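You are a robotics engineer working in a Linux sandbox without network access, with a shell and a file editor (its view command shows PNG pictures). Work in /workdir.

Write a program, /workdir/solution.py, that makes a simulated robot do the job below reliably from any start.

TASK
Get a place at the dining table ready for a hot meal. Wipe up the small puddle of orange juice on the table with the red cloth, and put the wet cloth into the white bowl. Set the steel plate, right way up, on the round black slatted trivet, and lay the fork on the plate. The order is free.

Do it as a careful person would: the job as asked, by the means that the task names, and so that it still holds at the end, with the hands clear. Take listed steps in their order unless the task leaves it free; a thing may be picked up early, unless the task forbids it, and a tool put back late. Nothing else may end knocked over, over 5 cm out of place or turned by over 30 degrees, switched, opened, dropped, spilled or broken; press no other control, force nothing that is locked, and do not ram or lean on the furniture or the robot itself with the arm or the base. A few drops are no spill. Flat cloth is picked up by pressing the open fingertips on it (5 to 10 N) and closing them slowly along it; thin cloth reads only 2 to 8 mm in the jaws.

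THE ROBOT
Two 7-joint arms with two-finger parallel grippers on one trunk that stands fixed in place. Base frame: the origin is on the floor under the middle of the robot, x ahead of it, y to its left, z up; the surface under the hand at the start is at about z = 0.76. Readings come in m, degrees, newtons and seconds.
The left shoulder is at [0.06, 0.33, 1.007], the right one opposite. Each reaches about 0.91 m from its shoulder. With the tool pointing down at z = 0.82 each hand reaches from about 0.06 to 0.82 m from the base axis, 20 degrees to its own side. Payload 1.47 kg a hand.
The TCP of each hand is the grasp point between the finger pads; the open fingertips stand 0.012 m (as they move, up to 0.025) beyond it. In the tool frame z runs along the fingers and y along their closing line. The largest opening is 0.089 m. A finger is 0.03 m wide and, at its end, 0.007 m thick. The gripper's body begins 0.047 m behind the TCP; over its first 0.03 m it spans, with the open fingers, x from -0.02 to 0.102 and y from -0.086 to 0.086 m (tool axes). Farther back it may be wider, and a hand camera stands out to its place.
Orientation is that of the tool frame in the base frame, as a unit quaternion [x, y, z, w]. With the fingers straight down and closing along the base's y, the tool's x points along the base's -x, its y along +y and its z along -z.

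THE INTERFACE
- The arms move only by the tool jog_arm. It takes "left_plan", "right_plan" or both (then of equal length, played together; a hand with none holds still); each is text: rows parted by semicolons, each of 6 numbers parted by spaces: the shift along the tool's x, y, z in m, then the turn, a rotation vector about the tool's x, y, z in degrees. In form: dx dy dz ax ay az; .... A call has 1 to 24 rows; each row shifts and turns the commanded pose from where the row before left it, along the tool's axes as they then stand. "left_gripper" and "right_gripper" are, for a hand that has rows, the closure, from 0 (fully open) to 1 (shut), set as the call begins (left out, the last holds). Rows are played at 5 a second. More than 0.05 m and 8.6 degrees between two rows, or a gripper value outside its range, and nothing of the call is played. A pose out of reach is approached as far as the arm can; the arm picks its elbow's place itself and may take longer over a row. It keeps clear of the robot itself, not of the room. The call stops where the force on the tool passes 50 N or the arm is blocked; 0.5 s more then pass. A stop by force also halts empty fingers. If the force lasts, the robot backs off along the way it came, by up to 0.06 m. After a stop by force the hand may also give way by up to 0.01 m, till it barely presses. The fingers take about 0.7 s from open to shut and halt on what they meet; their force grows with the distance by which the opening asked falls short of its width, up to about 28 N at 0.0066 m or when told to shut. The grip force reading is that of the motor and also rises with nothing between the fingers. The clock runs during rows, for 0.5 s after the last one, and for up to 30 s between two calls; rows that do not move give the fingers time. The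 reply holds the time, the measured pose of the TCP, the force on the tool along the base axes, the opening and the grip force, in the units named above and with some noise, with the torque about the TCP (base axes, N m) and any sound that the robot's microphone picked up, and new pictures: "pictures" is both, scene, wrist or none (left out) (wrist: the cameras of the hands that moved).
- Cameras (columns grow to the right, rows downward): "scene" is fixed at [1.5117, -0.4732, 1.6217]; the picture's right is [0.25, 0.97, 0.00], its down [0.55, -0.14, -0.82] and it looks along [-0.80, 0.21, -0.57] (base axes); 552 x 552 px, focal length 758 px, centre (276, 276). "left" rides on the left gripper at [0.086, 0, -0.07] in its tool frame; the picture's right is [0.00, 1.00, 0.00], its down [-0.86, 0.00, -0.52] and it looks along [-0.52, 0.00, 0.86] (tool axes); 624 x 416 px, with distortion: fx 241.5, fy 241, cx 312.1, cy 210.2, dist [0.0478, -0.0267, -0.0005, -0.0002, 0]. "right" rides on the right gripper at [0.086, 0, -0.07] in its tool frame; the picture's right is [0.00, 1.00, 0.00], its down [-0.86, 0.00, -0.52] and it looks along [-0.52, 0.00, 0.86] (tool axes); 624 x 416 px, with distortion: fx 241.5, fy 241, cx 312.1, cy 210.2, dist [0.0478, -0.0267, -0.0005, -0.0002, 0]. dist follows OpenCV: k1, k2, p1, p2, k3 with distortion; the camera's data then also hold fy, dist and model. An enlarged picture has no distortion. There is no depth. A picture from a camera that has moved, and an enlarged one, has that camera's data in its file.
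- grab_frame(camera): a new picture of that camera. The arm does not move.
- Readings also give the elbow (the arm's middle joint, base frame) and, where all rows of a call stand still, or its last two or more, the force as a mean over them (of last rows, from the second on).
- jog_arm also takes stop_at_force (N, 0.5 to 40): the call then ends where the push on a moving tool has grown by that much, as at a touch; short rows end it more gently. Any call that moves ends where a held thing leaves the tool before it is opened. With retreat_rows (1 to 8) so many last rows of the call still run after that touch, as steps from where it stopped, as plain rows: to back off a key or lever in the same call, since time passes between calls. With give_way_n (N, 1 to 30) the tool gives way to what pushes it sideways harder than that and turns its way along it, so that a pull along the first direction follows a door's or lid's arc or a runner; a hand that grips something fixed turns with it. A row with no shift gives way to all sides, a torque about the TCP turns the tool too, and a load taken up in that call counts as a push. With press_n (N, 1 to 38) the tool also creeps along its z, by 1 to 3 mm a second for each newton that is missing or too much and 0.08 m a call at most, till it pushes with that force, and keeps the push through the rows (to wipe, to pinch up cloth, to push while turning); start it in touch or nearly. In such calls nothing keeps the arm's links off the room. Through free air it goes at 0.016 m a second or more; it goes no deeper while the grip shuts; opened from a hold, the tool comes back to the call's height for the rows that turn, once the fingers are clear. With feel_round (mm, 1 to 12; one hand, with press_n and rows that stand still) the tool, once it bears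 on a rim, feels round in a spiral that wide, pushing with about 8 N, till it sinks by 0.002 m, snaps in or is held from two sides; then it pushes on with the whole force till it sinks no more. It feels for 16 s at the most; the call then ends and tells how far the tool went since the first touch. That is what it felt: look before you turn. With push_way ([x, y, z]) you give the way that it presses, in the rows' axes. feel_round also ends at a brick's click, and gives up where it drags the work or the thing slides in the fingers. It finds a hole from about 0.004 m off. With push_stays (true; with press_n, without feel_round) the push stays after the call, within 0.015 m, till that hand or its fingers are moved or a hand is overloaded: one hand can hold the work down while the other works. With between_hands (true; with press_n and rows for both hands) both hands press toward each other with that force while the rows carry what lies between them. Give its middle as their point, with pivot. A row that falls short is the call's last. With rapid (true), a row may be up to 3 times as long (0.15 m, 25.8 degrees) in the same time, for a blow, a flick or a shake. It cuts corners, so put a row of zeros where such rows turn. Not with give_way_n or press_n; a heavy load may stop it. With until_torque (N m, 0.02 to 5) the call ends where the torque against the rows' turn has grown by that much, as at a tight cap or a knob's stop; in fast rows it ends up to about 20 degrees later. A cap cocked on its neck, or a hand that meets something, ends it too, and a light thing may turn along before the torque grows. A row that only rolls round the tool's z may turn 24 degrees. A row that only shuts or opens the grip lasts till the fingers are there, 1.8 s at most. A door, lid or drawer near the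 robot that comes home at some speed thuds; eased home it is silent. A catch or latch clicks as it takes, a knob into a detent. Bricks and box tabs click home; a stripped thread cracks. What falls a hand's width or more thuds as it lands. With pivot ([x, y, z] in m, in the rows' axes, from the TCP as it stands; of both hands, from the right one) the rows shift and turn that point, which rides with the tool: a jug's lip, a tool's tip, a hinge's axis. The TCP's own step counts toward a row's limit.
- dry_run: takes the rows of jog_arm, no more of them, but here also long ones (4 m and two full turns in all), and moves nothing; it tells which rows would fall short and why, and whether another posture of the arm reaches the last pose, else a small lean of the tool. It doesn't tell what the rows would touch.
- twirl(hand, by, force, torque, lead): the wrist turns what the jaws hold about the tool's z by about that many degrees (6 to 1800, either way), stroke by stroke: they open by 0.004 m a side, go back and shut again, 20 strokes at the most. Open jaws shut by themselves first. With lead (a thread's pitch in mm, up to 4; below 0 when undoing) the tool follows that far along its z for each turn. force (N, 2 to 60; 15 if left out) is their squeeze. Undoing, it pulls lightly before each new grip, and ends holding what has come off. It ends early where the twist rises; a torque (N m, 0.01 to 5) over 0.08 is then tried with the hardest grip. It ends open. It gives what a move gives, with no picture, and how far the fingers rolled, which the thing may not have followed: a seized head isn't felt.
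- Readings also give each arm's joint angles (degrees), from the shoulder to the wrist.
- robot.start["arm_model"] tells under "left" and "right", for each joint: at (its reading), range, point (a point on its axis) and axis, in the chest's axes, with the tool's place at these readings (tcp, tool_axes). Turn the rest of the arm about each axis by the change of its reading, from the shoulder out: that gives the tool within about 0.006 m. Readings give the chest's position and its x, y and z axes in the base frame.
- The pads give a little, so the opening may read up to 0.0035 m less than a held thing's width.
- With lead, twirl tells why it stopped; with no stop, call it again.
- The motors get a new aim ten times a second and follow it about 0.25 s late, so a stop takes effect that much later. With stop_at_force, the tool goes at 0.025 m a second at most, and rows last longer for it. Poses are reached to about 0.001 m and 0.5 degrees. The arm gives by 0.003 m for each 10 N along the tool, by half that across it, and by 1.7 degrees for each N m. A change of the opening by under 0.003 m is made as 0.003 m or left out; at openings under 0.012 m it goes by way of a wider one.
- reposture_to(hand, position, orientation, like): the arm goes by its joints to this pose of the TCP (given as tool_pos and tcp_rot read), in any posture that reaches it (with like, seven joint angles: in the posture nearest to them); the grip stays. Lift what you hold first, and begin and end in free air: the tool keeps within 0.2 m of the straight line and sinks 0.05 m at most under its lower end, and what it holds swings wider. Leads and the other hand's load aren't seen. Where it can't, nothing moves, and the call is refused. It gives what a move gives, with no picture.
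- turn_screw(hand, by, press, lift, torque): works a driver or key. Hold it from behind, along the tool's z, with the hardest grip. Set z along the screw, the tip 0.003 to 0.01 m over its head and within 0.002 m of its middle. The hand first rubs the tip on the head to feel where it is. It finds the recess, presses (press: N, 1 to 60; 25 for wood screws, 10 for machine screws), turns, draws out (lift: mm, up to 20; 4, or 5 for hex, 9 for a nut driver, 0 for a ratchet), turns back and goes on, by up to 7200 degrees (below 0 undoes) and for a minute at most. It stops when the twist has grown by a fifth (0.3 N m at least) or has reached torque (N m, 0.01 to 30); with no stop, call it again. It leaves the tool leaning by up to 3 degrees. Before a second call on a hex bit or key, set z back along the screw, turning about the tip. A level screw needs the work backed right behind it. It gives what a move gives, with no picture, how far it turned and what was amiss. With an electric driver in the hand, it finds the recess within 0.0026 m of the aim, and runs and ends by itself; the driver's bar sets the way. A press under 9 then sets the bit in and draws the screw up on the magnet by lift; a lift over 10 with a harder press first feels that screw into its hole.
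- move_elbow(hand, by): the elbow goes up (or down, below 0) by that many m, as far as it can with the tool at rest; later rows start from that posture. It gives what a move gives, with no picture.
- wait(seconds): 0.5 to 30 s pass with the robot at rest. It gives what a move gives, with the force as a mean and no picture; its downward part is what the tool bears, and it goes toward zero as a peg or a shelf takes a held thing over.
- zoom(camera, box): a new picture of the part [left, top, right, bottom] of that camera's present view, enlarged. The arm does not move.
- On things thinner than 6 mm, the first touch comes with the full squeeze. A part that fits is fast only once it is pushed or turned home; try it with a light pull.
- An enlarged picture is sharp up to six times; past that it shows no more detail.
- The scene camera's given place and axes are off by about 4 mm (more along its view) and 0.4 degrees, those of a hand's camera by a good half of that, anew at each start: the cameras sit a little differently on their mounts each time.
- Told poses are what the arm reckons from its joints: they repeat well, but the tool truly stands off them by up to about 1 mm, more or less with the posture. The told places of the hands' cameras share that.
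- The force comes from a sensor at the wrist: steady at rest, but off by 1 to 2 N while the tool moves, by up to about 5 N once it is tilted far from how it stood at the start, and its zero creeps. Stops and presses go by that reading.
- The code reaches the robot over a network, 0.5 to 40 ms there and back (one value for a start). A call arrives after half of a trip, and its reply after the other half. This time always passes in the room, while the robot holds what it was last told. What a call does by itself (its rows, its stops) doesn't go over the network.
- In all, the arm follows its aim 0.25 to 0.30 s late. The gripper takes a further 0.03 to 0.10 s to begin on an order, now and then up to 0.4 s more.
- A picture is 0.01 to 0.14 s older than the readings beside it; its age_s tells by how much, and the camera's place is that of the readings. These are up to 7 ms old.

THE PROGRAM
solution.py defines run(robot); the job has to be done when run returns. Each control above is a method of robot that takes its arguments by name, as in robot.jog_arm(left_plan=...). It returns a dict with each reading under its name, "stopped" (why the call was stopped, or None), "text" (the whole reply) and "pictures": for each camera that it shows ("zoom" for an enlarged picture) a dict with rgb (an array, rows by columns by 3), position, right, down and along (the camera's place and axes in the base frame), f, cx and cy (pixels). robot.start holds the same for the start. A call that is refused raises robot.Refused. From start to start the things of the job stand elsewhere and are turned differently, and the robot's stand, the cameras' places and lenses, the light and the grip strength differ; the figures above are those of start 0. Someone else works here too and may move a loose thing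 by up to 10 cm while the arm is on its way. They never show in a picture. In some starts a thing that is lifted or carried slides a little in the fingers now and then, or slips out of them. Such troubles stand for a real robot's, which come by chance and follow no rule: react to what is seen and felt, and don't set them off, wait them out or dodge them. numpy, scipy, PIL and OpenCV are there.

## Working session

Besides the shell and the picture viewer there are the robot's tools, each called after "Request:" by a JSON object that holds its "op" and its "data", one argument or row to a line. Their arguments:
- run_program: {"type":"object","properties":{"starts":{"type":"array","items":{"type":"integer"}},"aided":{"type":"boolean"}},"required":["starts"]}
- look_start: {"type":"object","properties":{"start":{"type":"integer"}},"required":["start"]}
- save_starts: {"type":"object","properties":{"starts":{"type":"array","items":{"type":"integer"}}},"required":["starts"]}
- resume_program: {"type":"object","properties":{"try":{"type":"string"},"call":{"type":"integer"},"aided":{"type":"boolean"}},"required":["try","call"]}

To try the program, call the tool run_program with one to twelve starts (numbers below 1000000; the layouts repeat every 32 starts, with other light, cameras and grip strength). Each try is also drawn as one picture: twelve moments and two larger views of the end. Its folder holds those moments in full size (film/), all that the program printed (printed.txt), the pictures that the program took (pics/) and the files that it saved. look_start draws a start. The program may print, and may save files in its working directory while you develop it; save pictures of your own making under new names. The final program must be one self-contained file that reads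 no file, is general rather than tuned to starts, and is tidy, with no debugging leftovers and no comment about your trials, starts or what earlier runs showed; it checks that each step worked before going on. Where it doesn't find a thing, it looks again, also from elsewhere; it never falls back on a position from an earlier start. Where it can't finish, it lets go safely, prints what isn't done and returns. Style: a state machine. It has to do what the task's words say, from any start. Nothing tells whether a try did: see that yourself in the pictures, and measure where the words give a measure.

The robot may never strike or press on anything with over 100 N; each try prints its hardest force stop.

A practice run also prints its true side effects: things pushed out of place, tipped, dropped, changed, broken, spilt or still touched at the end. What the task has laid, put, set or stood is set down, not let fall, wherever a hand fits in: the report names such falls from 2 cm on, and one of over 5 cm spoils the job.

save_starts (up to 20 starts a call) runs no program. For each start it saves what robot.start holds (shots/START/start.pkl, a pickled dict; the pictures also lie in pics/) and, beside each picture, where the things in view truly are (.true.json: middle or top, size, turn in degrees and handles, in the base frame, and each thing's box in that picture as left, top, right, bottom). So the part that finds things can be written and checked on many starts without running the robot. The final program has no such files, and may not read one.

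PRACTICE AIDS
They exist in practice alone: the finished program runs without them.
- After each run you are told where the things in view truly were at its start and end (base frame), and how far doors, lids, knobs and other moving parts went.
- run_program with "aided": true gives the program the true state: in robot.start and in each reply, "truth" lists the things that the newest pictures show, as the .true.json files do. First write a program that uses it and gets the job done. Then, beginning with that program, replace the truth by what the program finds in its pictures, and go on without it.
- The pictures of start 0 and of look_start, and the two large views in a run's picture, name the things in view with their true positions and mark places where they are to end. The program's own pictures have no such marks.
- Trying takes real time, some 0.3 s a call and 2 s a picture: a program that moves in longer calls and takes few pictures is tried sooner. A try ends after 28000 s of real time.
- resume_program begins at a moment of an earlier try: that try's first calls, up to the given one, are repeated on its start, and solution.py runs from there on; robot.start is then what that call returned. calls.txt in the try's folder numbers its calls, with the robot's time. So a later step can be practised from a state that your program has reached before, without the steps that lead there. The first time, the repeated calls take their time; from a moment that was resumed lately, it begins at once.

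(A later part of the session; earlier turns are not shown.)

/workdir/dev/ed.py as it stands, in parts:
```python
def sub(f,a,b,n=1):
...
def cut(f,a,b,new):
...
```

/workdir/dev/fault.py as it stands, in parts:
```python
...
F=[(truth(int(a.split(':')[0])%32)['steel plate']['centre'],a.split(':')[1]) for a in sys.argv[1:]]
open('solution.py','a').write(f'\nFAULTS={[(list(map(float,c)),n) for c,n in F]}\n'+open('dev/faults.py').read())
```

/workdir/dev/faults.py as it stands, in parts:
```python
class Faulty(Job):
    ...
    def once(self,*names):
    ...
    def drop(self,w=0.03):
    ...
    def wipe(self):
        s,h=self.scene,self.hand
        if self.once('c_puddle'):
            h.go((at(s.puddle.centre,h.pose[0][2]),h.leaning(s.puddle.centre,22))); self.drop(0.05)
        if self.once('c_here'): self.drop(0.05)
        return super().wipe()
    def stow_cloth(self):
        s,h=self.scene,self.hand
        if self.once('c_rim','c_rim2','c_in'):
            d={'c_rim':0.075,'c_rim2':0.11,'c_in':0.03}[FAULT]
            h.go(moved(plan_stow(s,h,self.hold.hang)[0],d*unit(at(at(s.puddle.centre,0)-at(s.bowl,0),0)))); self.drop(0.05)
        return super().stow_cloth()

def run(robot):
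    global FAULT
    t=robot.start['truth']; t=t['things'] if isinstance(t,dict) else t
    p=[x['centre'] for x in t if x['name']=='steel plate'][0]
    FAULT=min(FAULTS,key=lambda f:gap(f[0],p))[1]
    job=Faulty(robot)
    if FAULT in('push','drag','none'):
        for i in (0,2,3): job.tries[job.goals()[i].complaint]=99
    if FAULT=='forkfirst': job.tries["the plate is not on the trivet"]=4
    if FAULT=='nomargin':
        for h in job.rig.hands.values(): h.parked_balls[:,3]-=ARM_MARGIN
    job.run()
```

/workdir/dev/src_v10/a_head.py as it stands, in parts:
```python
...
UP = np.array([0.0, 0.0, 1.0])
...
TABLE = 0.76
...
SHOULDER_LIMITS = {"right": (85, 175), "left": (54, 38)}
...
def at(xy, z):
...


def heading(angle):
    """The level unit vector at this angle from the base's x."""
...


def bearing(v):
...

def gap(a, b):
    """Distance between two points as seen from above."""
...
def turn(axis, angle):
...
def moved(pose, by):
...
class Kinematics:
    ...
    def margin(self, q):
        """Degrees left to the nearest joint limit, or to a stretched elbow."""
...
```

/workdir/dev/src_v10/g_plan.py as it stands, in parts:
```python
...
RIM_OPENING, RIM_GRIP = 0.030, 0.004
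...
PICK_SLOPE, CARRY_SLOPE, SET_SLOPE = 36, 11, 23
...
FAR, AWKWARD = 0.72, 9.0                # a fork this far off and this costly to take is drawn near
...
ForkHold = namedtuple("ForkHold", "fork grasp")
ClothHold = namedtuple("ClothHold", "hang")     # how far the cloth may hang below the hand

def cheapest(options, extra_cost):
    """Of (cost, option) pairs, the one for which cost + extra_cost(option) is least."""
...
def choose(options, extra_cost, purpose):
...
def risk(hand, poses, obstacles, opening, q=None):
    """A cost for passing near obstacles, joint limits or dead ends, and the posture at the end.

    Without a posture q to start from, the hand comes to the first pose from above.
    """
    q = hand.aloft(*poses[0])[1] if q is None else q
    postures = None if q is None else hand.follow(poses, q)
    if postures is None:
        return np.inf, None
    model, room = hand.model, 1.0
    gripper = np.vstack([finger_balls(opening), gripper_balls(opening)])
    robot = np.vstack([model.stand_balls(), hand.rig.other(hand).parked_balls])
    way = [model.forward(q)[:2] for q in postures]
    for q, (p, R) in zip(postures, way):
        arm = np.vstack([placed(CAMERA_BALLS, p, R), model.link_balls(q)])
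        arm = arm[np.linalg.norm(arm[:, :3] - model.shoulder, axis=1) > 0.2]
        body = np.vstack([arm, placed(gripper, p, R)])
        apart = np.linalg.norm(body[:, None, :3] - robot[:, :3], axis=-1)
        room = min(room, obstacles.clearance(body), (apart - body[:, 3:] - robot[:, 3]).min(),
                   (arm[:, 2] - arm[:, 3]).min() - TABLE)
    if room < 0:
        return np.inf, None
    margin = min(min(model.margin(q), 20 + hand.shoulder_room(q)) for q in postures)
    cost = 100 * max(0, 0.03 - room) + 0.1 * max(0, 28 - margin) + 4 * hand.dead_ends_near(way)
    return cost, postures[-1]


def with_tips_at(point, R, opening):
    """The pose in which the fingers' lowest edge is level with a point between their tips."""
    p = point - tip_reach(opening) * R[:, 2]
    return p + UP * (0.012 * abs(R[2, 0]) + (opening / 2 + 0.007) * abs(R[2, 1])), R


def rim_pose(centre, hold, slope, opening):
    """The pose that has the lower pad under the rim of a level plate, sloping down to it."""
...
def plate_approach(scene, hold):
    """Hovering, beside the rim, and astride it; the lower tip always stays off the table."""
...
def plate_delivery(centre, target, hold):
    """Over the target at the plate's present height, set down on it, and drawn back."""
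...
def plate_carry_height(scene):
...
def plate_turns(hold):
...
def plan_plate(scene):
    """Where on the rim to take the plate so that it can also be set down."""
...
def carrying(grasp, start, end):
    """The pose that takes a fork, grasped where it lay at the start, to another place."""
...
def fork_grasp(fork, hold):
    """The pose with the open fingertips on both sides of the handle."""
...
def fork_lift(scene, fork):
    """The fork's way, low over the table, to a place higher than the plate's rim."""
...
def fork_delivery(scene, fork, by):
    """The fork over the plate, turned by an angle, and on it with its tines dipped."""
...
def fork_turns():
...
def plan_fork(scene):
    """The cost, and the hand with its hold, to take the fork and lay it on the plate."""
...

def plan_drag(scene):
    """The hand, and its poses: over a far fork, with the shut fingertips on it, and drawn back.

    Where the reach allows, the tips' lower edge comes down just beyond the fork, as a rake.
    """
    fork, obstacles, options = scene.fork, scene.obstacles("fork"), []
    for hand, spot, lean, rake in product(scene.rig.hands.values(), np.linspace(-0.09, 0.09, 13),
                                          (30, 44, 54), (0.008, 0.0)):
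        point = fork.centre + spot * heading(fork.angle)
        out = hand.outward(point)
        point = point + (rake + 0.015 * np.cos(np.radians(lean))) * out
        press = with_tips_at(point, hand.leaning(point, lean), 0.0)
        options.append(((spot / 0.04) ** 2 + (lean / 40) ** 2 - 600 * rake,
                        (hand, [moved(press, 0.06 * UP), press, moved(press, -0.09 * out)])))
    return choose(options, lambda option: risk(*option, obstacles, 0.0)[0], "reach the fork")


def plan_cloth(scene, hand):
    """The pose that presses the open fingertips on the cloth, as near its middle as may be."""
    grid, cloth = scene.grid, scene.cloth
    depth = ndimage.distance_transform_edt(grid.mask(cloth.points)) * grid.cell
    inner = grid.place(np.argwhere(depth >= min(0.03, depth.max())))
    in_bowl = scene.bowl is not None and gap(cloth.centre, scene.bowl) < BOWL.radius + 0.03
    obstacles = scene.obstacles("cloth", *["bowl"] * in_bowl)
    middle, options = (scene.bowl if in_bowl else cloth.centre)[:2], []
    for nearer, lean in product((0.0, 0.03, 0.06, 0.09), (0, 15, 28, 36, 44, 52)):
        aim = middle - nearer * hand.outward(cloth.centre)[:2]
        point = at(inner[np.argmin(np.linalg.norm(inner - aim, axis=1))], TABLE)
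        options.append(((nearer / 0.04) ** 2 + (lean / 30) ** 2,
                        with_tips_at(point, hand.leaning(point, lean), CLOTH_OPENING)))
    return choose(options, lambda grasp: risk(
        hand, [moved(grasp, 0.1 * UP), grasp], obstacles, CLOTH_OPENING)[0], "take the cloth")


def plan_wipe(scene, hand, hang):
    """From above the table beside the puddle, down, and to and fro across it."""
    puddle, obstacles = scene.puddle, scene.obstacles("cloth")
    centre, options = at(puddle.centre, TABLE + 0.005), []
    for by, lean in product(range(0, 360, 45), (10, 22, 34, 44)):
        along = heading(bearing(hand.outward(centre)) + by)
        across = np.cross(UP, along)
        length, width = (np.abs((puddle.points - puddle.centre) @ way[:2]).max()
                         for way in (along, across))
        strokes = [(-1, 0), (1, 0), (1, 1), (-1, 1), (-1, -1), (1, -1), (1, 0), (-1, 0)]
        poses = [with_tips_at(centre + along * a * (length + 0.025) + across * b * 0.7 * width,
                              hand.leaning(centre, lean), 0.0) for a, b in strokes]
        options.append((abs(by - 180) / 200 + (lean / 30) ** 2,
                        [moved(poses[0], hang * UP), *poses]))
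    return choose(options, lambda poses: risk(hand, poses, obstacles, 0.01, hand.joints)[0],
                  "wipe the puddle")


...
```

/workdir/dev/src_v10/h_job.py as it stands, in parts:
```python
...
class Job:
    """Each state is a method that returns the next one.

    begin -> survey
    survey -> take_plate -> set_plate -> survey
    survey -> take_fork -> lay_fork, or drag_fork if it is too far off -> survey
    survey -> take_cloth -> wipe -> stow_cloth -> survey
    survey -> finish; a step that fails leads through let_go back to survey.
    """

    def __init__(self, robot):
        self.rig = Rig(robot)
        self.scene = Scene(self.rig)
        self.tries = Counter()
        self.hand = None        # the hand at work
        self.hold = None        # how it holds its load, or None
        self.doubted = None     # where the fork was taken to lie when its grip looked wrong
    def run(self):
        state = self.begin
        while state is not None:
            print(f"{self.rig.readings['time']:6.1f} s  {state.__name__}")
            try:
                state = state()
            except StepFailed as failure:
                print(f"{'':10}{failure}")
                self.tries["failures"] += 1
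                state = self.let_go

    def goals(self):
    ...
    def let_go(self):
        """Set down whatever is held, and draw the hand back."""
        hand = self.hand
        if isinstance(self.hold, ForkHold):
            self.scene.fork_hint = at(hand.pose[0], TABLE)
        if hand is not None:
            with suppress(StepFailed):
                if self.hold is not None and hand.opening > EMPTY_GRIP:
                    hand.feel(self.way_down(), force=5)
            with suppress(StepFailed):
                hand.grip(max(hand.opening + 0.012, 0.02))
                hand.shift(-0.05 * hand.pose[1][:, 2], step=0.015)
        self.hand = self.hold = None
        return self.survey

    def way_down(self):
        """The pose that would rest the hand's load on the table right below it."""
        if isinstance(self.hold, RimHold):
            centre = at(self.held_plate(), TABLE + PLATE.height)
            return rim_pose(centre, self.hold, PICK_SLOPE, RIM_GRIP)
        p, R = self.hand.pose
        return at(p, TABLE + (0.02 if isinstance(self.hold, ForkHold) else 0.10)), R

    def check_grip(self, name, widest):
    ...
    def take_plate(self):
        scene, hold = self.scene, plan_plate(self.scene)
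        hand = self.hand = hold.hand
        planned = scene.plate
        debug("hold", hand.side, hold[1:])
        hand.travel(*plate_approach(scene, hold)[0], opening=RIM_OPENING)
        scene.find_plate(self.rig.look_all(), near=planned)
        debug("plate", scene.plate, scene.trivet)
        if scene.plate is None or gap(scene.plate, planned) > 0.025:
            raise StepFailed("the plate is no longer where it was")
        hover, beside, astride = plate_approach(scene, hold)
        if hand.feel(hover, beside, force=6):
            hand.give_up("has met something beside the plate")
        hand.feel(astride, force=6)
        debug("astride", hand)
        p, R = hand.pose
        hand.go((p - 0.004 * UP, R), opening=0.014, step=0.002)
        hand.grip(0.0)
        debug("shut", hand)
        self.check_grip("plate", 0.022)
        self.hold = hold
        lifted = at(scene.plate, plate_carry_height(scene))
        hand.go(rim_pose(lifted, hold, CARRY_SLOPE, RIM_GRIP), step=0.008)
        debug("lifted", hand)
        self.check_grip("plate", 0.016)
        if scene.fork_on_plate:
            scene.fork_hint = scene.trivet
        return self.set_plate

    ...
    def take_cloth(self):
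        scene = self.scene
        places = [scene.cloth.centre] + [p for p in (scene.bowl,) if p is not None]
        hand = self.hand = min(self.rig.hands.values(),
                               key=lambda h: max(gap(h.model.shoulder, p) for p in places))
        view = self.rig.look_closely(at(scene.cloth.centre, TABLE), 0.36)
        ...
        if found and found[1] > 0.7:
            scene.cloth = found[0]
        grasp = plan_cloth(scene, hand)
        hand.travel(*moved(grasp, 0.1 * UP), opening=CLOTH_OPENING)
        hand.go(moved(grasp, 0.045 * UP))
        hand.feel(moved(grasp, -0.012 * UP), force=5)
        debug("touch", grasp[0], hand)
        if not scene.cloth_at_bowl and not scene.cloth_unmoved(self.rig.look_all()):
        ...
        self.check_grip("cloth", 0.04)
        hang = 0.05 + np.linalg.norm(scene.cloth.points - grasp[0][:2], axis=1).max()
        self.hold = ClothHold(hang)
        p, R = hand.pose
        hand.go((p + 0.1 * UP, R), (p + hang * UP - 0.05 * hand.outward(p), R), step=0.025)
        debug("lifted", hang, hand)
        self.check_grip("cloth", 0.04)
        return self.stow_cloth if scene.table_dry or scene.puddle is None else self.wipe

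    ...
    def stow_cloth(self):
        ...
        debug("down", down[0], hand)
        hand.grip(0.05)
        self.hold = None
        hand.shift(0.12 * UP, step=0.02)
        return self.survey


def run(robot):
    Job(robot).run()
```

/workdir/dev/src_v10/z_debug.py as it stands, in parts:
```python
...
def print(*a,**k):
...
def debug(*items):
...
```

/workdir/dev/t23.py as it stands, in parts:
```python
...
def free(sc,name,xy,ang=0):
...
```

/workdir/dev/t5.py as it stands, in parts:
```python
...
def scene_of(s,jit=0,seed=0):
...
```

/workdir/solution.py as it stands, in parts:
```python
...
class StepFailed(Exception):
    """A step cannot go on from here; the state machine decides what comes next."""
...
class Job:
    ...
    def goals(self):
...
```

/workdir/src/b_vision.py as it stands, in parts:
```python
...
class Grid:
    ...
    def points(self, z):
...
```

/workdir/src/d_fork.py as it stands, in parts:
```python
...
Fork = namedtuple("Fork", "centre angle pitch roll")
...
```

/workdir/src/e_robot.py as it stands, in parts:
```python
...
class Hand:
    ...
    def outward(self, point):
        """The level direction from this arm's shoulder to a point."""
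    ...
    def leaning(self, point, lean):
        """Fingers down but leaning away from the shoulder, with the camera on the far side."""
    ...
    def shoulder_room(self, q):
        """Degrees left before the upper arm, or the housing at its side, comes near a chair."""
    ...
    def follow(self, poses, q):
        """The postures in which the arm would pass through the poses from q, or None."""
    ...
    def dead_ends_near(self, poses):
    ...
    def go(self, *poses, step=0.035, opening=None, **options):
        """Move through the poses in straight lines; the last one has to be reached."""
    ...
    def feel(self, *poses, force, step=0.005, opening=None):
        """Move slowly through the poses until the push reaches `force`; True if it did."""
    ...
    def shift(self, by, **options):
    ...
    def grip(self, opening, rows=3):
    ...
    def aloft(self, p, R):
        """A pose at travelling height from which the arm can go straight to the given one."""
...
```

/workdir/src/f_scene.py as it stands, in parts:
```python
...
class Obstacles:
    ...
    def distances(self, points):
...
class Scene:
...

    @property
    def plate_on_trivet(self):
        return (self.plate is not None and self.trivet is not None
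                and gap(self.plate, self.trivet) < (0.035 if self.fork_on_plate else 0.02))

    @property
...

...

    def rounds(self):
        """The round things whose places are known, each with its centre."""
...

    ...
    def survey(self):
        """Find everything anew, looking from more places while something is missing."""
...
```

```bash
cd /workdir && python3 - <<'E'
exec(open('dev/ed.py').read())
g='src/g_plan.py'; h='src/h_job.py'
sub(g,'''ClothHold = namedtuple("ClothHold", "hang")     # how far the cloth may hang below the hand''',
'''ClothHold = namedtuple("ClothHold", "grasp hang")       # the cloth may hang this far down''')
cut(g,'def plan_drag(scene):','def plan_cloth','''def plan_drag(scene):
    """The hand, and its poses: over a far fork, with the shut fingertips on it, and drawn back.

    Where the reach allows, the tips' lower edge comes down just beyond the fork, as a rake.
    """
    fork, obstacles, options = scene.fork, scene.obstacles("fork"), []
    spots = np.linspace(-0.09, 0.09, 13)
    line = fork.centre + np.outer(spots, heading(fork.angle))
    for hand, spot, lean, rake, veer in product(scene.rig.hands.values(), spots, (30, 44, 54),
                                                (0.008, 0.0), (0, 25, -25, 50, -50)):
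        point = fork.centre + spot * heading(fork.angle)
        out = hand.outward(point)
        point = point + (rake + 0.015 * np.cos(np.radians(lean))) * out
        press, pull = with_tips_at(point, hand.leaning(point, lean), 0.0), -0.09 * turn(UP, veer) @ out
        cost = (spot / 0.04) ** 2 + (lean / 40) ** 2 + (veer / 35) ** 2 - 600 * rake
        options.append((cost + 100 * max(0.0, 0.08 - scene.room_beside(line + pull, "fork")),
                        (hand, [moved(press, 0.06 * UP), press, moved(press, pull)])))
    return choose(options, lambda option: risk(*option, obstacles, 0.0)[0], "reach the fork")


''')
E
sed -n 140,270p src/b_vision.py
```

```text
    def grow(self, mask, by):
        return cv2.dilate(mask.astype(np.uint8), self.disc(by)) > 0

    def shrink(self, mask, by):
        return cv2.erode(mask.astype(np.uint8), self.disc(by)) > 0


def is_table(rgb):
    level = rgb.mean(axis=-1)
    return (level > 0.55) & (np.ptp(rgb, axis=-1) < 0.17 * level)


def is_red(rgb):
    r, g, b = np.moveaxis(rgb, -1, 0)
    return (r > 1.55 * g + 0.02) & (r > 1.55 * b + 0.02) & (g - b < 0.3 * (r - b))


def is_orange(rgb):
    r, g, b = np.moveaxis(rgb, -1, 0)
    return (r > 0.6) & (r - b > 0.2 * r) & (g - b > 0.25 * (r - b)) & (g - b < 0.75 * (r - b))


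def patches(mask, grid, least_area):
    """The connected parts of a mask that are at least this large, each as a mask."""
    count, labels, stats, _ = cv2.connectedComponentsWithStats(mask.astype(np.uint8))
    return [labels == i for i in range(1, count)
            if stats[i, cv2.CC_STAT_AREA] * grid.cell ** 2 >= least_area]


def share(mask, within):
    return float((mask & within).sum()) / max(int(within.sum()), 1)


# ---------------------------------------------------------------- finding round things

def summed(image, kernel):
    return signal.fftconvolve(image, kernel, mode="same")


def rim_evidence(rgb, seen, thing, cell):
    """For each cell: how much of a circle round it is an edge, and how much of it is seen."""
    level = cv2.GaussianBlur(np.log(rgb.mean(axis=-1) + 0.1), (0, 0), 0.8)
    slope = np.gradient(level, axis=0) + 1j * np.gradient(level, axis=1)
    edges = seen * slope ** 2 / (np.abs(slope) ** 2 + thing.contrast ** 2)
    n = int(thing.radius / cell) + 3
    spokes = np.add.outer(np.arange(-n, n + 1), 1j * np.arange(-n, n + 1))
    ring = np.exp(-0.5 * (np.abs(spokes) - thing.radius / cell) ** 2)
    ring /= ring.sum()
    match = summed(edges, ring * np.exp(-2j * np.angle(spokes))).real
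    return match, summed(seen.astype(float), ring)


def face_evidence(rgb, seen, thing, grid):
    """For each cell: how well the disc round it has the thing's shade."""
    level, red = rgb.mean(axis=-1), is_red(rgb)
    if thing is BOWL:
        fits = (level > 0.6) | red
    else:
        fits = (level < 0.45 if thing is TRIVET else level > 0.36) & ~red
    disc = grid.disc(0.9 * thing.radius).astype(float)
    return summed(1.0 * (fits & seen), disc) / (summed(1.0 * seen, disc) + 0.02 * disc.sum())


def find_round(views, thing, lift=0.0, others=(), near=None, reach=0.14):
    """Where the views agree on a rim of the thing's size and height: (its centre, a score)."""
    z = TABLE + lift + thing.height
    grid = Grid(*WORK_AREA, 0.003) if near is None else Grid.around(near, reach + 0.13, 0.003)
    votes, weight = np.zeros(grid.shape), np.full(grid.shape, 0.3)
    for view in views:
        rgb, seen = view.from_above(grid, z)
        match, visible = rim_evidence(rgb, seen & ~grid.grow(is_red(rgb), 0.003), thing, grid.cell)
        vote = match * np.clip(face_evidence(rgb, seen, thing, grid) / 0.7, 0, 1)
        votes += view.trust * (0.8 * ndimage.maximum_filter(vote, size=5) + 0.2 * vote)
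        weight += view.trust * visible
    score = votes / weight
    for centre, radius in others:
        score[grid.distance(centre) < radius + 0.3 * thing.radius] = 0
    if near is not None:
        score[grid.distance(near) > reach] = 0
    best = np.unravel_index(np.argmax(score), grid.shape)
    return at(grid.place(best), z), float(score[best])


# ---------------------------------------------------------------- finding cloth and puddle

Patch = namedtuple("Patch", "centre points area")


def as_patch(mask, grid):
    points = grid.place(np.argwhere(mask))
    return Patch(points.mean(axis=0), points, len(points) * grid.cell ** 2)


def find_cloth(view, grid):
    """The largest red patch that lies on the table, or None."""
    rgb, seen = view.from_above(grid, TABLE + 0.012)
    red = grid.shrink(grid.grow(is_red(rgb) & seen, 0.005), 0.005)
    table, found = is_table(rgb), []
    for mask in patches(red, grid, 0.003):
        border = grid.grow(mask, 0.035) & ~grid.grow(mask, 0.015)
        if share(table, border & seen) > 0.5 and share(seen, border) > 0.35:
            found.append((as_patch(mask, grid), share(seen, border)))
    return max(found, key=lambda f: f[0].area, default=None)


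def find_juice(view, grid, least_area):
    """The smooth orange patches that have bare table round them."""
    rgb, seen = view.from_above(grid, TABLE)
    orange = is_orange(rgb) & seen
    table, found = is_table(rgb), []
    for mask in patches(grid.shrink(grid.grow(orange, 0.006), 0.006), grid, least_area):
        mask = ndimage.binary_fill_holes(mask)
        patch = as_patch(mask, grid)
        border = grid.grow(mask, 0.025) & ~grid.grow(mask, 0.010) & seen
        smooth = share(rgb[..., 0] > 0.6, mask) > 0.95
        if patch.area < 0.008 and smooth and share(table, border) > 0.7:
            found.append(patch)
    return found


def find_puddle(views):
    """The patch of juice that most views show, two at least; or None."""
    grid = Grid(*WORK_AREA, 0.002)
    found = [find_juice(view, grid, 0.0005) for view in views]
    rated = [(sum(any(gap(patch.centre, other.centre) < 0.03 for other in each) for each in found),
              patch.area, patch) for patch in sum(found, [])]
    return max((r for r in rated if r[0] >= 2), key=lambda r: r[:2], default=[None])[-1]
```

```bash
cd /workdir && python3 - <<'E'
exec(open('dev/ed.py').read())
g='src/g_plan.py'; h='src/h_job.py'; f='src/f_scene.py'
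cut(g,'def plan_drag(scene):','def plan_cloth','''def plan_drag(scene):
    """The hand, and its poses: over a far fork, with the shut fingertips on it, and drawn back.

    Where the reach allows, the tips' lower edge comes down just beyond the fork, as a rake.
    """
    fork, obstacles, options = scene.fork, scene.obstacles("fork"), []
    spots = np.linspace(-0.09, 0.09, 13)
    line = fork.centre + np.outer(spots, heading(fork.angle))

    def crowding(points):
        gaps = [beside.min() for _, beside in obstacles.distances(points)]
        if scene.puddle is not None and not scene.table_dry:
            gaps.append(np.linalg.norm(points[:, None, :2] - scene.puddle.points, axis=-1).min())
        return 100 * max(0.0, 0.05 - min(gaps))

    for hand, veer in product(scene.rig.hands.values(), (0, 25, -25, 50, -50)):
        pull = -0.09 * turn(UP, veer) @ hand.outward(fork.centre)
        cost = (veer / 35) ** 2 + crowding(line + pull)
        for (spot, point), lean, rake in product(zip(spots, line), (30, 44, 54), (0.008, 0.0)):
            tips = point + (rake + 0.015 * np.cos(np.radians(lean))) * hand.outward(point)
            press = with_tips_at(tips, hand.leaning(tips, lean), 0.0)
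            options.append((cost + (spot / 0.04) ** 2 + (lean / 40) ** 2 - 600 * rake,
                            (hand, [moved(press, 0.06 * UP), press, moved(press, pull)])))
    return choose(options, lambda option: risk(*option, obstacles, 0.0)[0], "reach the fork")


''')
E
cat > dev/t61.py <<'E'
from t23 import *
import t5
LIM=int(sys.argv[1]); SHOULDER_LIMITS['left']=(LIM,38)
def maxdip(h,poses):
    if h.side!='left': return ''
    q=h.aloft(*poses[0])[1]; Q=h.follow(poses,q)
    return '/%.0f'%max(np.degrees(np.arctan2(np.sin(q[1])*np.cos(q[0]),np.cos(q[1]))) for q in Q)
def one(s):
    rig,sc=scene_of(s); o=f'{s:3d} {np.round(sc.fork.centre[:2],2)} {sc.fork.angle:4.0f} '
    base=sc.fork; sc.plate=at(sc.trivet,0.803); t0=time.time()
    for r,a in [(0,0),(0.05,0),*((0.1,a) for a in (-90,-45,0,45,90))]:
        f=base._replace(centre=base.centre+r*heading(a))
        sc.fork=base
        if r and not free(sc,'fork',f.centre,f.angle): o+='-- '; continue
        sc.fork=f
        for k in range(3):
            f=sc.fork
            c,plan=plan_fork(sc); d=min(gap(h.model.shoulder,f.centre) for h in rig.hands.values())
            if c>AWKWARD and d>FAR:
                try:
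                    h,poses=plan_drag(sc); pull=poses[2][0]-poses[1][0]; sc.fork=f._replace(centre=f.centre+pull)
                    o+=f'D({h.side[0]}{maxdip(h,poses)},{(bearing(-pull)-bearing(h.outward(f.centre))):.0f})>'; continue
                except StepFailed: o+='DRAGFAIL '+('' if plan is None else f'[{c:.0f}] ')
            elif plan is None: o+='FAIL '
            else:
                g=fork_grasp(f,plan[1]); o+=f'{plan[0].side[0]}{c:.1f}{maxdip(plan[0],[moved(g,0.07*UP),g])} '
            break
    return o+f' {time.time()-t0:.0f}s'
if __name__=='__main__':
    with Pool(2) as P:
        for l in P.imap(one,[int(a) for a in sys.argv[2:]]): print(l,flush=True)
E
time python3 dev/t61.py 50 2 17 29 31
```

```text
  2 [0.77 0.14] -125 r2.7 D(r,-25)>l1.0/47 -- D(r,25)>r1.2 D(r,-25)>r3.0 D(r,-0)>l2.5/49 --  65s
 17 [0.81 0.17]  144 D(l/48,0)>l0.7/42 D(l/50,0)>l1.6/49 -- DRAGFAIL DRAGFAIL DRAGFAIL --  67s
 29 [0.72 0.14]  -96 l1.0/48 D(l/50,-0)>l0.4/40 -- r5.3 D(r,-25)>l2.0/46 -- --  35s
 31 [0.78 0.06] -150 r1.7 r3.6 -- r5.7 D(r,-25)>r1.6 D(r,0)>r1.6 l2.1/49  35s
real	1m43.552s
user	3m23.398s
sys	0m0.352s
```

```bash
cd /workdir && time python3 dev/t61.py 54 2 17 29 31; python3 dev/t61.py 52 17 2
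```

```text
  2 [0.77 0.14] -125 l1.6/53 D(r,-25)>l0.7/47 -- D(r,25)>r1.2 D(r,-25)>l2.6/54 D(l/53,25)>l0.9/49 --  60s
 17 [0.81 0.17]  144 l3.2/53 D(l/53,0)>l1.2/49 -- D(l/53,-25)>D(l/54,-0)>l0.5/46 DRAGFAIL D(l/52,25)>l1.7/53 --  66s
 29 [0.72 0.14]  -96 l0.6/48 l2.5/54 -- r5.3 D(r,-25)>l0.9/50 -- --  27s
 31 [0.78 0.06] -150 r1.7 r3.6 -- r5.7 D(r,-25)>r1.6 D(r,0)>r1.6 l1.7/49  37s
 17 [0.81 0.17]  144 D(l/50,0)>l0.6/45 D(l/51,0)>l1.4/49 -- DRAGFAIL DRAGFAIL D(l/51,25)>l1.9/51 --  67s
  2 [0.77 0.14] -125 l2.5/51 D(r,-25)>l0.8/47 -- D(r,25)>r1.2 D(r,-25)>l3.0/51 D(l/51,25)>l1.1/49 --  62s
real	1m44.825s
user	3m11.395s
sys	0m0.311s
```

```bash
cd /workdir && cat > dev/t62.py <<'E'
from t23 import *
def room(h,poses,q=None):
    q=h.aloft(*poses[0])[1] if q is None else q; Q=h.follow(poses,q)
    return min(h.shoulder_room(q) for q in Q),Q[-1]
def one(s):
    rig,sc=scene_of(s); o=f'{s:3d} '
    hold=plan_plate(sc); h=hold.hand; lifted=at(sc.plate,plate_carry_height(sc))
    r,q=room(h,[*plate_approach(sc,hold),rim_pose(lifted,hold,CARRY_SLOPE,RIM_GRIP)])
    ob=sc.obstacles('plate','trivet')
    c,end=cheapest(plate_turns(hold),lambda end:risk(h,plate_delivery(lifted,sc.trivet,end),ob,RIM_GRIP,q)[0])
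    o+=f'{h.side[0]} {hold.azimuth} {hold.side} room {r:.0f} end {end.azimuth} {c:.1f} room {room(h,plate_delivery(lifted,sc.trivet,end),q)[0]:.0f} | '
    sc.plate=at(sc.trivet,0.803); c,(h,hd)=plan_fork(sc); f=sc.fork; g=fork_grasp(f,hd)
    r,q=room(h,[moved(g,0.07*UP),g]+[carrying(g,f,x) for x in fork_lift(sc,f)])
    ob=sc.obstacles('fork','plate','trivet'); D=lambda by:[carrying(g,f,x) for x in fork_delivery(sc,f,by)]
    c2,by=cheapest(fork_turns(),lambda by:risk(h,D(by),ob,0.02,q)[0])
    return o+f'{h.side[0]} {hd} {c:.1f} room {r:.0f} by {by} room {room(h,D(by),q)[0]:.0f}'
if __name__=='__main__':
    with Pool(2) as P:
        for l in P.imap(one,range(32)): print(l,flush=True)
E
time python3 dev/t62.py > dev/t62_old.txt; cat dev/t62_old.txt
```

```text
  0 r 312 1 room 41 end 267 1.0 room 44 | r (-0.008, 0, 0, -1) 0.0 room 45 by 0 room 42
  1 r 276 1 room 59 end 276 0.0 room 57 | l (-0.008, 0, -7, -1) 0.4 room 10 by 60 room 33
  2 r 264 1 room 65 end 279 0.2 room 54 | l (-0.008, 24, 7, 1) 1.6 room 1 by 45 room 42
  3 r 276 1 room 59 end 276 0.0 room 57 | l (-0.008, 12, 0, 1) 0.2 room 9 by 0 room 34
  4 r 276 1 room 60 end 276 0.0 room 57 | l (-0.008, -12, 0, -1) 0.2 room 8 by 0 room 25
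  5 r 300 -1 room 51 end 255 3.2 room 53 | r (-0.008, 0, 0, -1) 0.0 room 58 by 0 room 42
  6 r 276 1 room 57 end 276 0.0 room 59 | l (-0.008, 0, -7, 1) 0.2 room 11 by 30 room 29
  7 r 276 1 room 59 end 276 0.0 room 52 | l (-0.008, 12, 0, 1) 0.2 room 16 by 0 room 29
  8 r 276 1 room 61 end 276 0.0 room 57 | l (-0.008, 0, 0, 1) 0.1 room 11 by 15 room 37
  9 r 276 1 room 59 end 276 0.0 room 57 | l (-0.008, -24, 0, 1) 1.1 room 7 by -90 room 28
 10 r 288 -1 room 49 end 288 0.0 room 45 | l (-0.008, -12, 0, -1) 0.2 room 15 by 0 room 28
 11 r 276 1 room 68 end 276 0.0 room 52 | l (-0.008, -12, 0, -1) 0.2 room 14 by 0 room 27
 12 r 276 1 room 60 end 276 0.0 room 57 | l (-0.008, -12, -7, 1) 0.7 room 7 by -90 room 41
 13 r 288 -1 room 50 end 288 0.0 room 50 | l (-0.008, -12, 0, -1) 0.2 room 12 by 0 room 26
 14 r 276 1 room 67 end 276 0.0 room 57 | l (-0.008, 24, 0, -1) 1.0 room 8 by -90 room 32
 15 r 276 1 room 57 end 276 0.0 room 56 | r (-0.008, 0, 0, 1) 0.1 room 39 by 15 room 48
 16 r 336 -1 room 29 end 261 0.9 room 33 | r (-0.008, 0, 0, -1) 0.0 room 38 by 0 room 43
 17 r 276 1 room 61 end 276 0.0 room 52 | l (-0.008, 24, -13, -1) 3.2 room 1 by 105 room 46
 18 r 312 1 room 50 end 237 0.9 room 56 | r (-0.008, 0, 0, 1) 0.0 room 54 by 0 room 40
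 19 r 276 1 room 60 end 276 0.0 room 57 | l (-0.008, 12, 0, -1) 0.5 room 8 by 90 room 39
 20 r 276 1 room 68 end 276 0.0 room 57 | r (-0.008, 0, 0, 1) 0.0 room 32 by 0 room 46
 21 r 324 1 room 40 end 264 1.2 room 42 | r (-0.008, 0, 0, 1) 0.0 room 52 by 0 room 39
 22 r 276 1 room 61 end 276 0.0 room 57 | l (-0.008, -12, 7, 1) 0.6 room 10 by 75 room 42
 23 r 276 1 room 58 end 276 0.0 room 59 | r (-0.008, 0, -7, -1) 0.1 room 31 by 0 room 43
 24 r 276 1 room 61 end 276 0.0 room 56 | r (-0.008, 0, 0, 1) 0.0 room 29 by 0 room 39
 25 r 276 1 room 60 end 276 0.0 room 57 | l (-0.008, 0, 0, 1) 0.1 room 21 by 15 room 36
 26 r 276 1 room 60 end 276 0.0 room 57 | r (-0.008, 0, 0, 1) 0.0 room 38 by 0 room 46
 27 r 288 -1 room 48 end 288 0.0 room 51 | l (-0.008, -12, 0, 1) 0.5 room 11 by 90 room 38
 28 r 336 1 room 35 end 291 0.5 room 33 | r (-0.008, 0, 0, -1) 0.0 room 27 by 0 room 42
 29 r 276 1 room 61 end 276 0.0 room 57 | l (-0.008, 0, 7, 1) 0.6 room 6 by 75 room 40
 30 r 12 -1 room 17 end -78 3.2 room 15 | r (-0.008, 0, 0, 1) 0.0 room 62 by 0 room 39
 31 r 276 1 room 57 end 276 0.0 room 59 | r (-0.008, 34, -7, -1) 1.7 room 17 by 75 room 41
real	0m30.299s
user	0m56.468s
sys	0m1.372s
```

```bash
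cd /workdir && python3 - <<'E'
exec(open('dev/ed.py').read())
g='src/g_plan.py'; h='src/h_job.py'; f='src/f_scene.py'
cut(g,'    margin = min(min(model.margin(q), 20','def with_tips_at','''    margin, shoulder_room = min(map(model.margin, postures)), min(map(hand.shoulder_room, postures))
    cost = (100 * max(0, 0.03 - room) + 0.1 * max(0, 28 - margin) + 4 * hand.dead_ends_near(way)
            + np.interp(shoulder_room, (0, 4, 8), (18, 0.4, 0)))
    return cost, postures[-1]


''')
E
time python3 dev/t62.py > dev/t62_new.txt; diff dev/t62_old.txt dev/t62_new.txt; python3 dev/t61.py 54 2 17 29 31 9 14 12 22
```

```text
3c3
<   2 r 264 1 room 65 end 279 0.2 room 54 | l (-0.008, 24, 7, 1) 1.6 room 1 by 45 room 42
---
>   2 r 264 1 room 65 end 279 0.2 room 54 | l (-0.008, 24, 13, 1) 2.5 room 6 by 60 room 45
18c18
<  17 r 276 1 room 61 end 276 0.0 room 52 | l (-0.008, 24, -13, -1) 3.2 room 1 by 105 room 46
---
>  17 r 276 1 room 61 end 276 0.0 room 52 | l (-0.008, 34, -22, -1) 13.8 room 4 by -90 room 12
  2 [0.77 0.14] -125 l2.5/48 D(r,-25)>l0.8/47 -- D(r,25)>r1.2 D(r,-25)>r3.2 D(l/50,25)>l0.9/49 --  69s
 17 [0.81 0.17]  144 D(l/48,0)>l0.5/45 D(l/50,0)>l1.2/49 -- D(l/53,-25)>D(l/49,0)>l0.5/46 DRAGFAIL D(l/51,25)>l2.7/49 --  78s
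 29 [0.72 0.14]  -96 l0.6/48 D(l/50,-0)>l0.2/46 -- r5.6 D(r,-25)>l1.7/46 -- --  37s
 31 [0.78 0.06] -150 r1.7 r3.8 -- r5.8 D(r,-25)>r1.6 D(r,0)>r1.6 l1.7/49  38s
  9 [0.76 0.11]  -24 l1.1/47 l2.9/49 -- r6.7 D(l/51,-0)>l1.2/47 l4.2/49 l2.9/48  38s
 14 [0.74 0.1 ]  160 l1.0/46 l5.0/50 -- -- D(l/50,0)>l1.1/46 D(l/48,0)>l0.5/45 l0.7/47  24s
 12 [0.73 0.06]    4 l0.7/47 l1.5/50 -- -- r3.4 l1.9/48 l0.5/44  13s
 22 [0.73 0.12]  -22 l0.6/44 l1.3/48 -- l2.9/49 l6.1/48 l2.7/49 l2.1/41  20s
real	0m32.004s
user	1m0.060s
sys	0m1.344s
```

```bash
cd /workdir && python3 - <<'E'
exec(open('dev/ed.py').read())
g='src/g_plan.py'; h='src/h_job.py'; f='src/f_scene.py'
sub(g,'''ClothHold = namedtuple("ClothHold", "grasp hang")       # the cloth may hang this far down''',
'''ClothHold = namedtuple("ClothHold", "hang lift")    # how far it may hang down; the way it came up''')
sub(g,'def plan_wipe(scene, hand, hang):','def plan_wipe(scene, hand, hang, q=None):')
sub(g,'''    return choose(options, lambda poses: risk(hand, poses, obstacles, 0.01, hand.joints)[0],
                  "wipe the puddle")''','''    return choose(options, lambda poses: risk(hand, poses, obstacles, 0.01, q)[0], "wipe the puddle")''')
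sub(h,'plan_wipe(scene, hand, hang)','plan_wipe(scene, hand, hang, hand.joints)')
sub(h,'''    survey -> take_cloth -> wipe -> stow_cloth -> survey
    survey -> finish; a step that fails leads through let_go back to survey.
''','''    survey -> take_cloth -> wipe -> stow_cloth -> release_cloth -> survey
    survey -> finish
    A step that fails leads through let_go, or put_cloth_back, to survey again.
''')
sub(h,'''                state = self.let_go
''','''                state = self.put_cloth_back if isinstance(self.hold, ClothHold) else self.let_go
''')
sub(h,'''        """Set down whatever is held, and draw the hand back."""''','''        """Set down the plate or the fork if it is held, and draw the hand back."""''')
sub(h,'''        p, R = self.hand.pose
        return at(p, TABLE + (0.02 if isinstance(self.hold, ForkHold) else 0.10)), R
''','''        p, R = self.hand.pose
        return at(p, TABLE + 0.02), R
''')
sub(h,'''        grasp = plan_cloth(scene, hand)
''','''        grasp = plan_cloth(scene, hand)
        hang = 0.05 + np.linalg.norm(scene.cloth.points - grasp[0][:2], axis=1).max()
        if scene.needs_wiping:
            plan_wipe(scene, hand, hang)        # with no way to wipe, the cloth stays where it is
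''')
cut(h,'''        hang = 0.05 + np.linalg.norm(scene.cloth.points - grasp[0][:2], axis=1).max()
        self.hold''','''        debug("lifted", hang''','''        p, R = hand.pose
        lift = (p + 0.1 * UP, R), (p + hang * UP - 0.05 * hand.outward(p), R)
        self.hold = ClothHold(hang, lift)
        hand.go(*lift, step=0.025)
''')
sub(h,'return self.stow_cloth if scene.table_dry or scene.puddle is None else self.wipe','return self.wipe if scene.needs_wiping else self.stow_cloth')
cut(h,'''        hand.grip(0.05)
        self.hold = None
''','def run(robot)','''        return self.release_cloth

    def put_cloth_back(self):
        """Lower the cloth where it was taken from or, failing that, right below the hand."""
        hand, (low, high) = self.hand, self.hold.lift
        with suppress(StepFailed):
            p, R = hand.pose
            hand.go((at(p, max(p[2], high[0][2])), R), high, low, step=0.025)
        with suppress(StepFailed):
            p, R = hand.pose
            hand.feel((at(p, TABLE + 0.06), R), force=3)
        return self.release_cloth

    def release_cloth(self):
        self.hold = None
        self.hand.grip(0.05)
        self.hand.shift(0.12 * UP, step=0.02)
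        return self.survey


''')
sub(f,'''    def rounds(self):''','''    @property
    def needs_wiping(self):
        return self.puddle is not None and not self.table_dry

    def rounds(self):''')
sub(g,'if scene.puddle is not None and not scene.table_dry:','if scene.needs_wiping:')
E
sh dev/final.sh
cat > dev/t63.py <<'E'
from t23 import *
def one(s):
    rig,sc=scene_of(s); sc.plate=at(sc.trivet,0.803); sc.fork=Fork(sc.plate,0,0,0); h=rig.hands['right']; b=sc.bowl
    o=f'{s:3d} {gap(b,sc.puddle.centre):.2f} '
    for r,a in [(0,0),(0.05,0),(0.1,0),(0.1,30),(0.1,-30)]:
        sc.bowl=b+r*heading(bearing(at(sc.puddle.centre,0)-at(b,0))+a)
        try: w=plan_wipe(sc,h,0.24); o+=f'ok{np.degrees(np.arccos(-w[0][1][2,2])):.0f} '
        except StepFailed: o+='FAIL '
    return o
if __name__=='__main__':
    with Pool(2) as P:
        for l in P.imap(one,range(32)): print(l,flush=True)
E
time python3 dev/t63.py
```

```text
solution.py: 1489: 101:     return choose(options, lambda poses: risk(hand, poses, obstacles, 0.01, q)[0], "wipe the puddle")
1858 solution.py
  0 0.28 ok10 ok10 ok10 ok10 ok10 
  1 0.27 ok22 ok22 ok22 ok22 ok22 
  2 0.28 ok22 ok22 ok22 ok22 ok22 
  3 0.27 ok22 ok22 ok22 ok22 ok22 
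  4 0.28 ok22 ok22 ok22 ok22 ok34 
  5 0.28 ok10 ok10 ok10 ok10 ok10 
  6 0.27 ok22 ok22 ok22 ok22 ok22 
  7 0.27 ok22 ok22 ok22 ok22 ok34 
  8 0.27 ok22 ok22 ok22 ok22 ok22 
  9 0.28 ok22 ok22 ok22 ok22 ok22 
 10 0.27 ok22 ok34 ok22 ok22 ok22 
 11 0.27 ok22 ok22 ok22 ok22 ok34 
 12 0.28 ok22 ok22 ok22 ok22 ok22 
 13 0.27 ok22 ok22 ok22 ok22 ok34 
 14 0.28 ok22 ok22 ok22 ok22 ok22 
 15 0.27 ok22 ok22 ok22 ok22 ok22 
 16 0.27 ok10 ok10 ok10 ok10 ok10 
 17 0.27 ok22 ok34 ok22 ok22 ok34 
 18 0.27 ok10 ok10 ok10 ok10 ok10 
 19 0.29 ok22 ok22 ok22 ok22 ok34 
 20 0.27 ok22 ok22 ok22 ok22 ok22 
 21 0.27 ok10 ok10 ok10 ok10 ok10 
 22 0.27 ok22 ok22 ok22 ok22 ok34 
 23 0.28 ok22 ok22 ok22 ok22 ok22 
 24 0.28 ok22 ok22 ok22 ok22 ok22 
 25 0.27 ok22 ok22 ok22 ok22 ok22 
 26 0.28 ok22 ok22 ok22 ok22 ok34 
 27 0.27 ok22 ok22 ok22 ok22 ok22 
 28 0.28 ok10 ok10 ok10 ok10 ok10 
 29 0.27 ok22 ok22 ok22 ok22 ok22 
 30 0.27 ok10 ok10 ok10 ok10 ok10 
 31 0.29 ok22 ok22 ok22 ok22 ok22 
real	0m39.457s
user	1m15.393s
sys	0m1.392s
```

```bash
cd /workdir && python3 - <<'E'
exec(open('dev/ed.py').read())
g='src/g_plan.py'
sub(g,'''    return choose(options, lambda poses: risk(hand, poses, obstacles, 0.01, q)[0], "wipe the puddle")''',
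'''    return choose(options, lambda poses: risk(hand, poses, obstacles, 0.01, q)[0],
                  "wipe the puddle")''')
F='dev/faults.py'
sub(F,'''        if self.once('c_here'): self.drop(0.05)
''','''        if self.once('c_here'): self.drop(0.05)
        if self.once('c_fail'): raise StepFailed('failed on purpose')
        if self.once('c_fail3'):
            above,first,*_=plan_wipe(s,h,self.hold.hang,h.joints); h.go(above,moved(first,0.05*UP)); h.feel(moved(first,-0.005*UP),force=3); raise StepFailed('failed on purpose')
''')
sub(F,'''        if self.once('c_rim','c_rim2','c_in'):''','''        if self.once('c_fail2'): raise StepFailed('failed on purpose')
        if self.once('c_rim','c_rim2','c_in'):''')
sub(F,'''    if FAULT=='forkfirst':''','''    if FAULT.startswith('c_fail'):
        for i in (0,1): job.tries[job.goals()[i].complaint]=4
    if FAULT=='forkfirst':''')
E
python3 dev/fault.py 413:c_fail 384:c_fail2 391:c_fail3 401:whole 386:whole; grep -n "FAULTS=" solution.py
```

```text
1928:FAULTS=[([0.39, -0.106, 0.774], 'c_fail'), ([0.356, -0.151, 0.774], 'c_fail2'), ([0.413, -0.126, 0.774], 'c_fail3'), ([0.397, -0.083, 0.774], 'whole'), ([0.426, -0.07, 0.774], 'whole')]
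```

Request:
{"op": "run_program", "data": {
  "starts": [413,384,391,401,386],
  "aided": true
}}

```text
start 413: the program ran to its end; ended at 211 s after 190 calls; force stops 0; side effects: none; picture: runs/054_start413/film.png
truly, at the start (base frame, m): red cloth middle [0.908, -0.151, 0.773], its own corners [[0.857, -0.02, 0.763], [0.831, -0.169, 0.766], [0.851, -0.242, 0.783], [0.966, -0.049, 0.781]], 51% lying open; cereal bowl middle [0.65, -0.29, 0.794], turned -90.0 degrees; steel plate middle [0.39, -0.106, 0.774], turned 72.0 degrees; trivet middle [0.37, 0.17, 0.769], turned -90.0 degrees; fork middle [0.72, 0.139, 0.771], turned -95.0 degrees
truly, at the end (base frame, m): red cloth middle [0.672, -0.289, 0.806], its own corners [[0.603, -0.295, 0.787], [0.619, -0.288, 0.816], [0.613, -0.306, 0.807], [0.744, -0.231, 0.796]], 22% lying open; cereal bowl middle [0.65, -0.29, 0.794], turned -90.0 degrees; steel plate middle [0.375, 0.17, 0.792], turned 73.0 degrees; trivet middle [0.37, 0.17, 0.769], turned -90.0 degrees; fork middle [0.379, 0.189, 0.801], turned -113.0 degrees
   0.0 s  begin
   7.4 s  survey
   7.4 s  take_cloth
  30.5 s  wipe
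   FAULT c_fail
          failed on purpose
  30.5 s  put_cloth_back
  38.1 s  release_cloth
  41.5 s  survey
  46.8 s  take_cloth
  70.8 s  wipe
  89.9 s  stow_cloth
  96.3 s  release_cloth
  99.9 s  survey
 111.0 s  take_plate
 127.9 s  set_plate
 141.1 s  survey
 151.5 s  take_fork
 181.5 s  lay_fork
 195.5 s  survey
 207.0 s  finish
The place is ready.

start 384: the program ran to its end; ended at 199 s after 190 calls; force stops 0; side effects: none; picture: runs/054_start384/film.png
truly, at the start (base frame, m): red cloth middle [0.677, -0.536, 0.773], its own corners [[0.733, -0.408, 0.763], [0.609, -0.495, 0.766], [0.572, -0.561, 0.783], [0.79, -0.505, 0.781]], 51% lying open; cereal bowl middle [0.396, -0.452, 0.794], turned -135.0 degrees; steel plate middle [0.356, -0.151, 0.774], turned -43.0 degrees; trivet middle [0.523, 0.071, 0.769], turned -135.0 degrees; fork middle [0.618, -0.15, 0.771], turned -118.0 degrees; spoon middle [0.531, -0.708, 0.768], turned 45.0 degrees
truly, at the end (base frame, m): red cloth middle [0.402, -0.448, 0.806], its own corners [[0.373, -0.421, 0.78], [0.368, -0.447, 0.773], [0.348, -0.451, 0.793], [0.4, -0.414, 0.816]], 18% lying open; cereal bowl middle [0.396, -0.452, 0.794], turned -135.0 degrees; steel plate middle [0.524, 0.073, 0.792], turned -107.0 degrees; trivet middle [0.523, 0.071, 0.769], turned -135.0 degrees; fork middle [0.532, 0.09, 0.801], turned -117.0 degrees
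   0.0 s  begin
  10.0 s  survey
  10.0 s  take_cloth
  30.2 s  wipe
  48.1 s  stow_cloth
   FAULT c_fail2
          failed on purpose
  48.1 s  put_cloth_back
  55.5 s  release_cloth
  58.8 s  survey
  65.4 s  take_cloth
  84.8 s  stow_cloth
  92.2 s  release_cloth
  96.1 s  survey
 106.2 s  take_plate
 123.8 s  set_plate
 135.8 s  survey
 148.3 s  take_fork
 167.7 s  lay_fork
 182.5 s  survey
 194.8 s  finish
The place is ready.

start 391: the program ran to its end; ended at 208 s after 193 calls; force stops 0; side effects: none; picture: runs/054_start391/film.png
truly, at the start (base frame, m): red cloth middle [0.908, -0.101, 0.773], its own corners [[0.857, 0.03, 0.763], [0.831, -0.119, 0.766], [0.851, -0.192, 0.783], [0.966, 0.001, 0.781]], 51% lying open; cereal bowl middle [0.65, -0.24, 0.794], turned -90.0 degrees; steel plate middle [0.413, -0.126, 0.774], turned -132.0 degrees; trivet middle [0.37, 0.22, 0.769], turned -90.0 degrees; fork middle [0.572, 0.168, 0.771], turned -13.0 degrees
truly, at the end (base frame, m): red cloth middle [0.666, -0.245, 0.807], its own corners [[0.614, -0.249, 0.776], [0.615, -0.267, 0.781], [0.656, -0.224, 0.796], [0.662, -0.211, 0.771]], 16% lying open; cereal bowl middle [0.65, -0.24, 0.794], turned -90.0 degrees; steel plate middle [0.376, 0.223, 0.792], turned -132.0 degrees; trivet middle [0.37, 0.22, 0.769], turned -90.0 degrees; fork middle [0.358, 0.228, 0.801], turned -12.0 degrees
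   0.0 s  begin
   8.4 s  survey
   8.4 s  take_cloth
  37.6 s  wipe
   FAULT c_fail3
          failed on purpose
  43.0 s  put_cloth_back
  50.9 s  release_cloth
  54.3 s  survey
  59.6 s  take_cloth
  81.8 s  wipe
  96.2 s  stow_cloth
 102.2 s  release_cloth
 105.7 s  survey
 116.0 s  take_plate
 132.3 s  set_plate
 147.2 s  survey
 158.9 s  take_fork
 179.0 s  lay_fork
 193.9 s  survey
 204.3 s  finish
The place is ready.

start 401: the program ran to its end; ended at 194 s after 176 calls; force stops 0; side effects: none; picture: runs/054_start401/film.png
truly, at the start (base frame, m): red cloth middle [0.908, -0.101, 0.773], its own corners [[0.857, 0.03, 0.763], [0.831, -0.119, 0.766], [0.851, -0.193, 0.783], [0.966, 0.001, 0.781]], 51% lying open; cereal bowl middle [0.65, -0.24, 0.794], turned -90.0 degrees; steel plate middle [0.397, -0.083, 0.774], turned 108.0 degrees; trivet middle [0.37, 0.22, 0.769], turned -90.0 degrees; fork middle [0.807, 0.17, 0.771], turned 144.0 degrees
truly, at the end (base frame, m): red cloth middle [0.65, -0.256, 0.808], its own corners [[0.602, -0.217, 0.8], [0.594, -0.25, 0.806], [0.578, -0.278, 0.843], [0.657, -0.225, 0.775]], 20% lying open; cereal bowl middle [0.65, -0.24, 0.794], turned -90.0 degrees; steel plate middle [0.375, 0.223, 0.792], turned 108.0 degrees; trivet middle [0.37, 0.22, 0.769], turned -90.0 degrees; fork middle [0.367, 0.204, 0.801], turned 69.0 degrees
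   0.0 s  begin
   7.1 s  survey
   7.1 s  take_plate
  28.0 s  set_plate
  40.6 s  survey
  45.4 s  take_fork
  52.0 s  drag_fork
  74.1 s  survey
  79.0 s  take_fork
 100.5 s  lay_fork
 116.6 s  survey
 122.0 s  take_cloth
 149.3 s  wipe
 167.0 s  stow_cloth
 174.9 s  release_cloth
 178.3 s  survey
 189.3 s  finish
The place is ready.

start 386: the program ran to its end; ended at 154 s after 151 calls; force stops 0; side effects: none; picture: runs/054_start386/film.png
truly, at the start (base frame, m): red cloth middle [0.908, -0.151, 0.773], its own corners [[0.857, -0.02, 0.763], [0.831, -0.169, 0.766], [0.851, -0.243, 0.783], [0.966, -0.049, 0.781]], 51% lying open; cereal bowl middle [0.65, -0.29, 0.794], turned -90.0 degrees; steel plate middle [0.426, -0.07, 0.774], turned 174.0 degrees; trivet middle [0.37, 0.17, 0.769], turned -90.0 degrees; fork middle [0.766, 0.142, 0.771], turned -125.0 degrees
truly, at the end (base frame, m): red cloth middle [0.65, -0.292, 0.804], its own corners [[0.583, -0.289, 0.825], [0.595, -0.27, 0.817], [0.623, -0.353, 0.832], [0.654, -0.272, 0.775]], 21% lying open; cereal bowl middle [0.65, -0.29, 0.794], turned -90.0 degrees; steel plate middle [0.375, 0.172, 0.792], turned -171.0 degrees; trivet middle [0.37, 0.17, 0.769], turned -90.0 degrees; fork middle [0.367, 0.188, 0.801], turned -66.0 degrees
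   0.0 s  begin
   7.3 s  survey
   7.3 s  take_plate
  26.8 s  set_plate
  39.1 s  survey
  44.0 s  take_fork
  71.4 s  lay_fork
  85.9 s  survey
  91.2 s  take_cloth
 111.1 s  wipe
 129.7 s  stow_cloth
 136.9 s  release_cloth
 140.1 s  survey
 150.5 s  finish
The place is ready.
```

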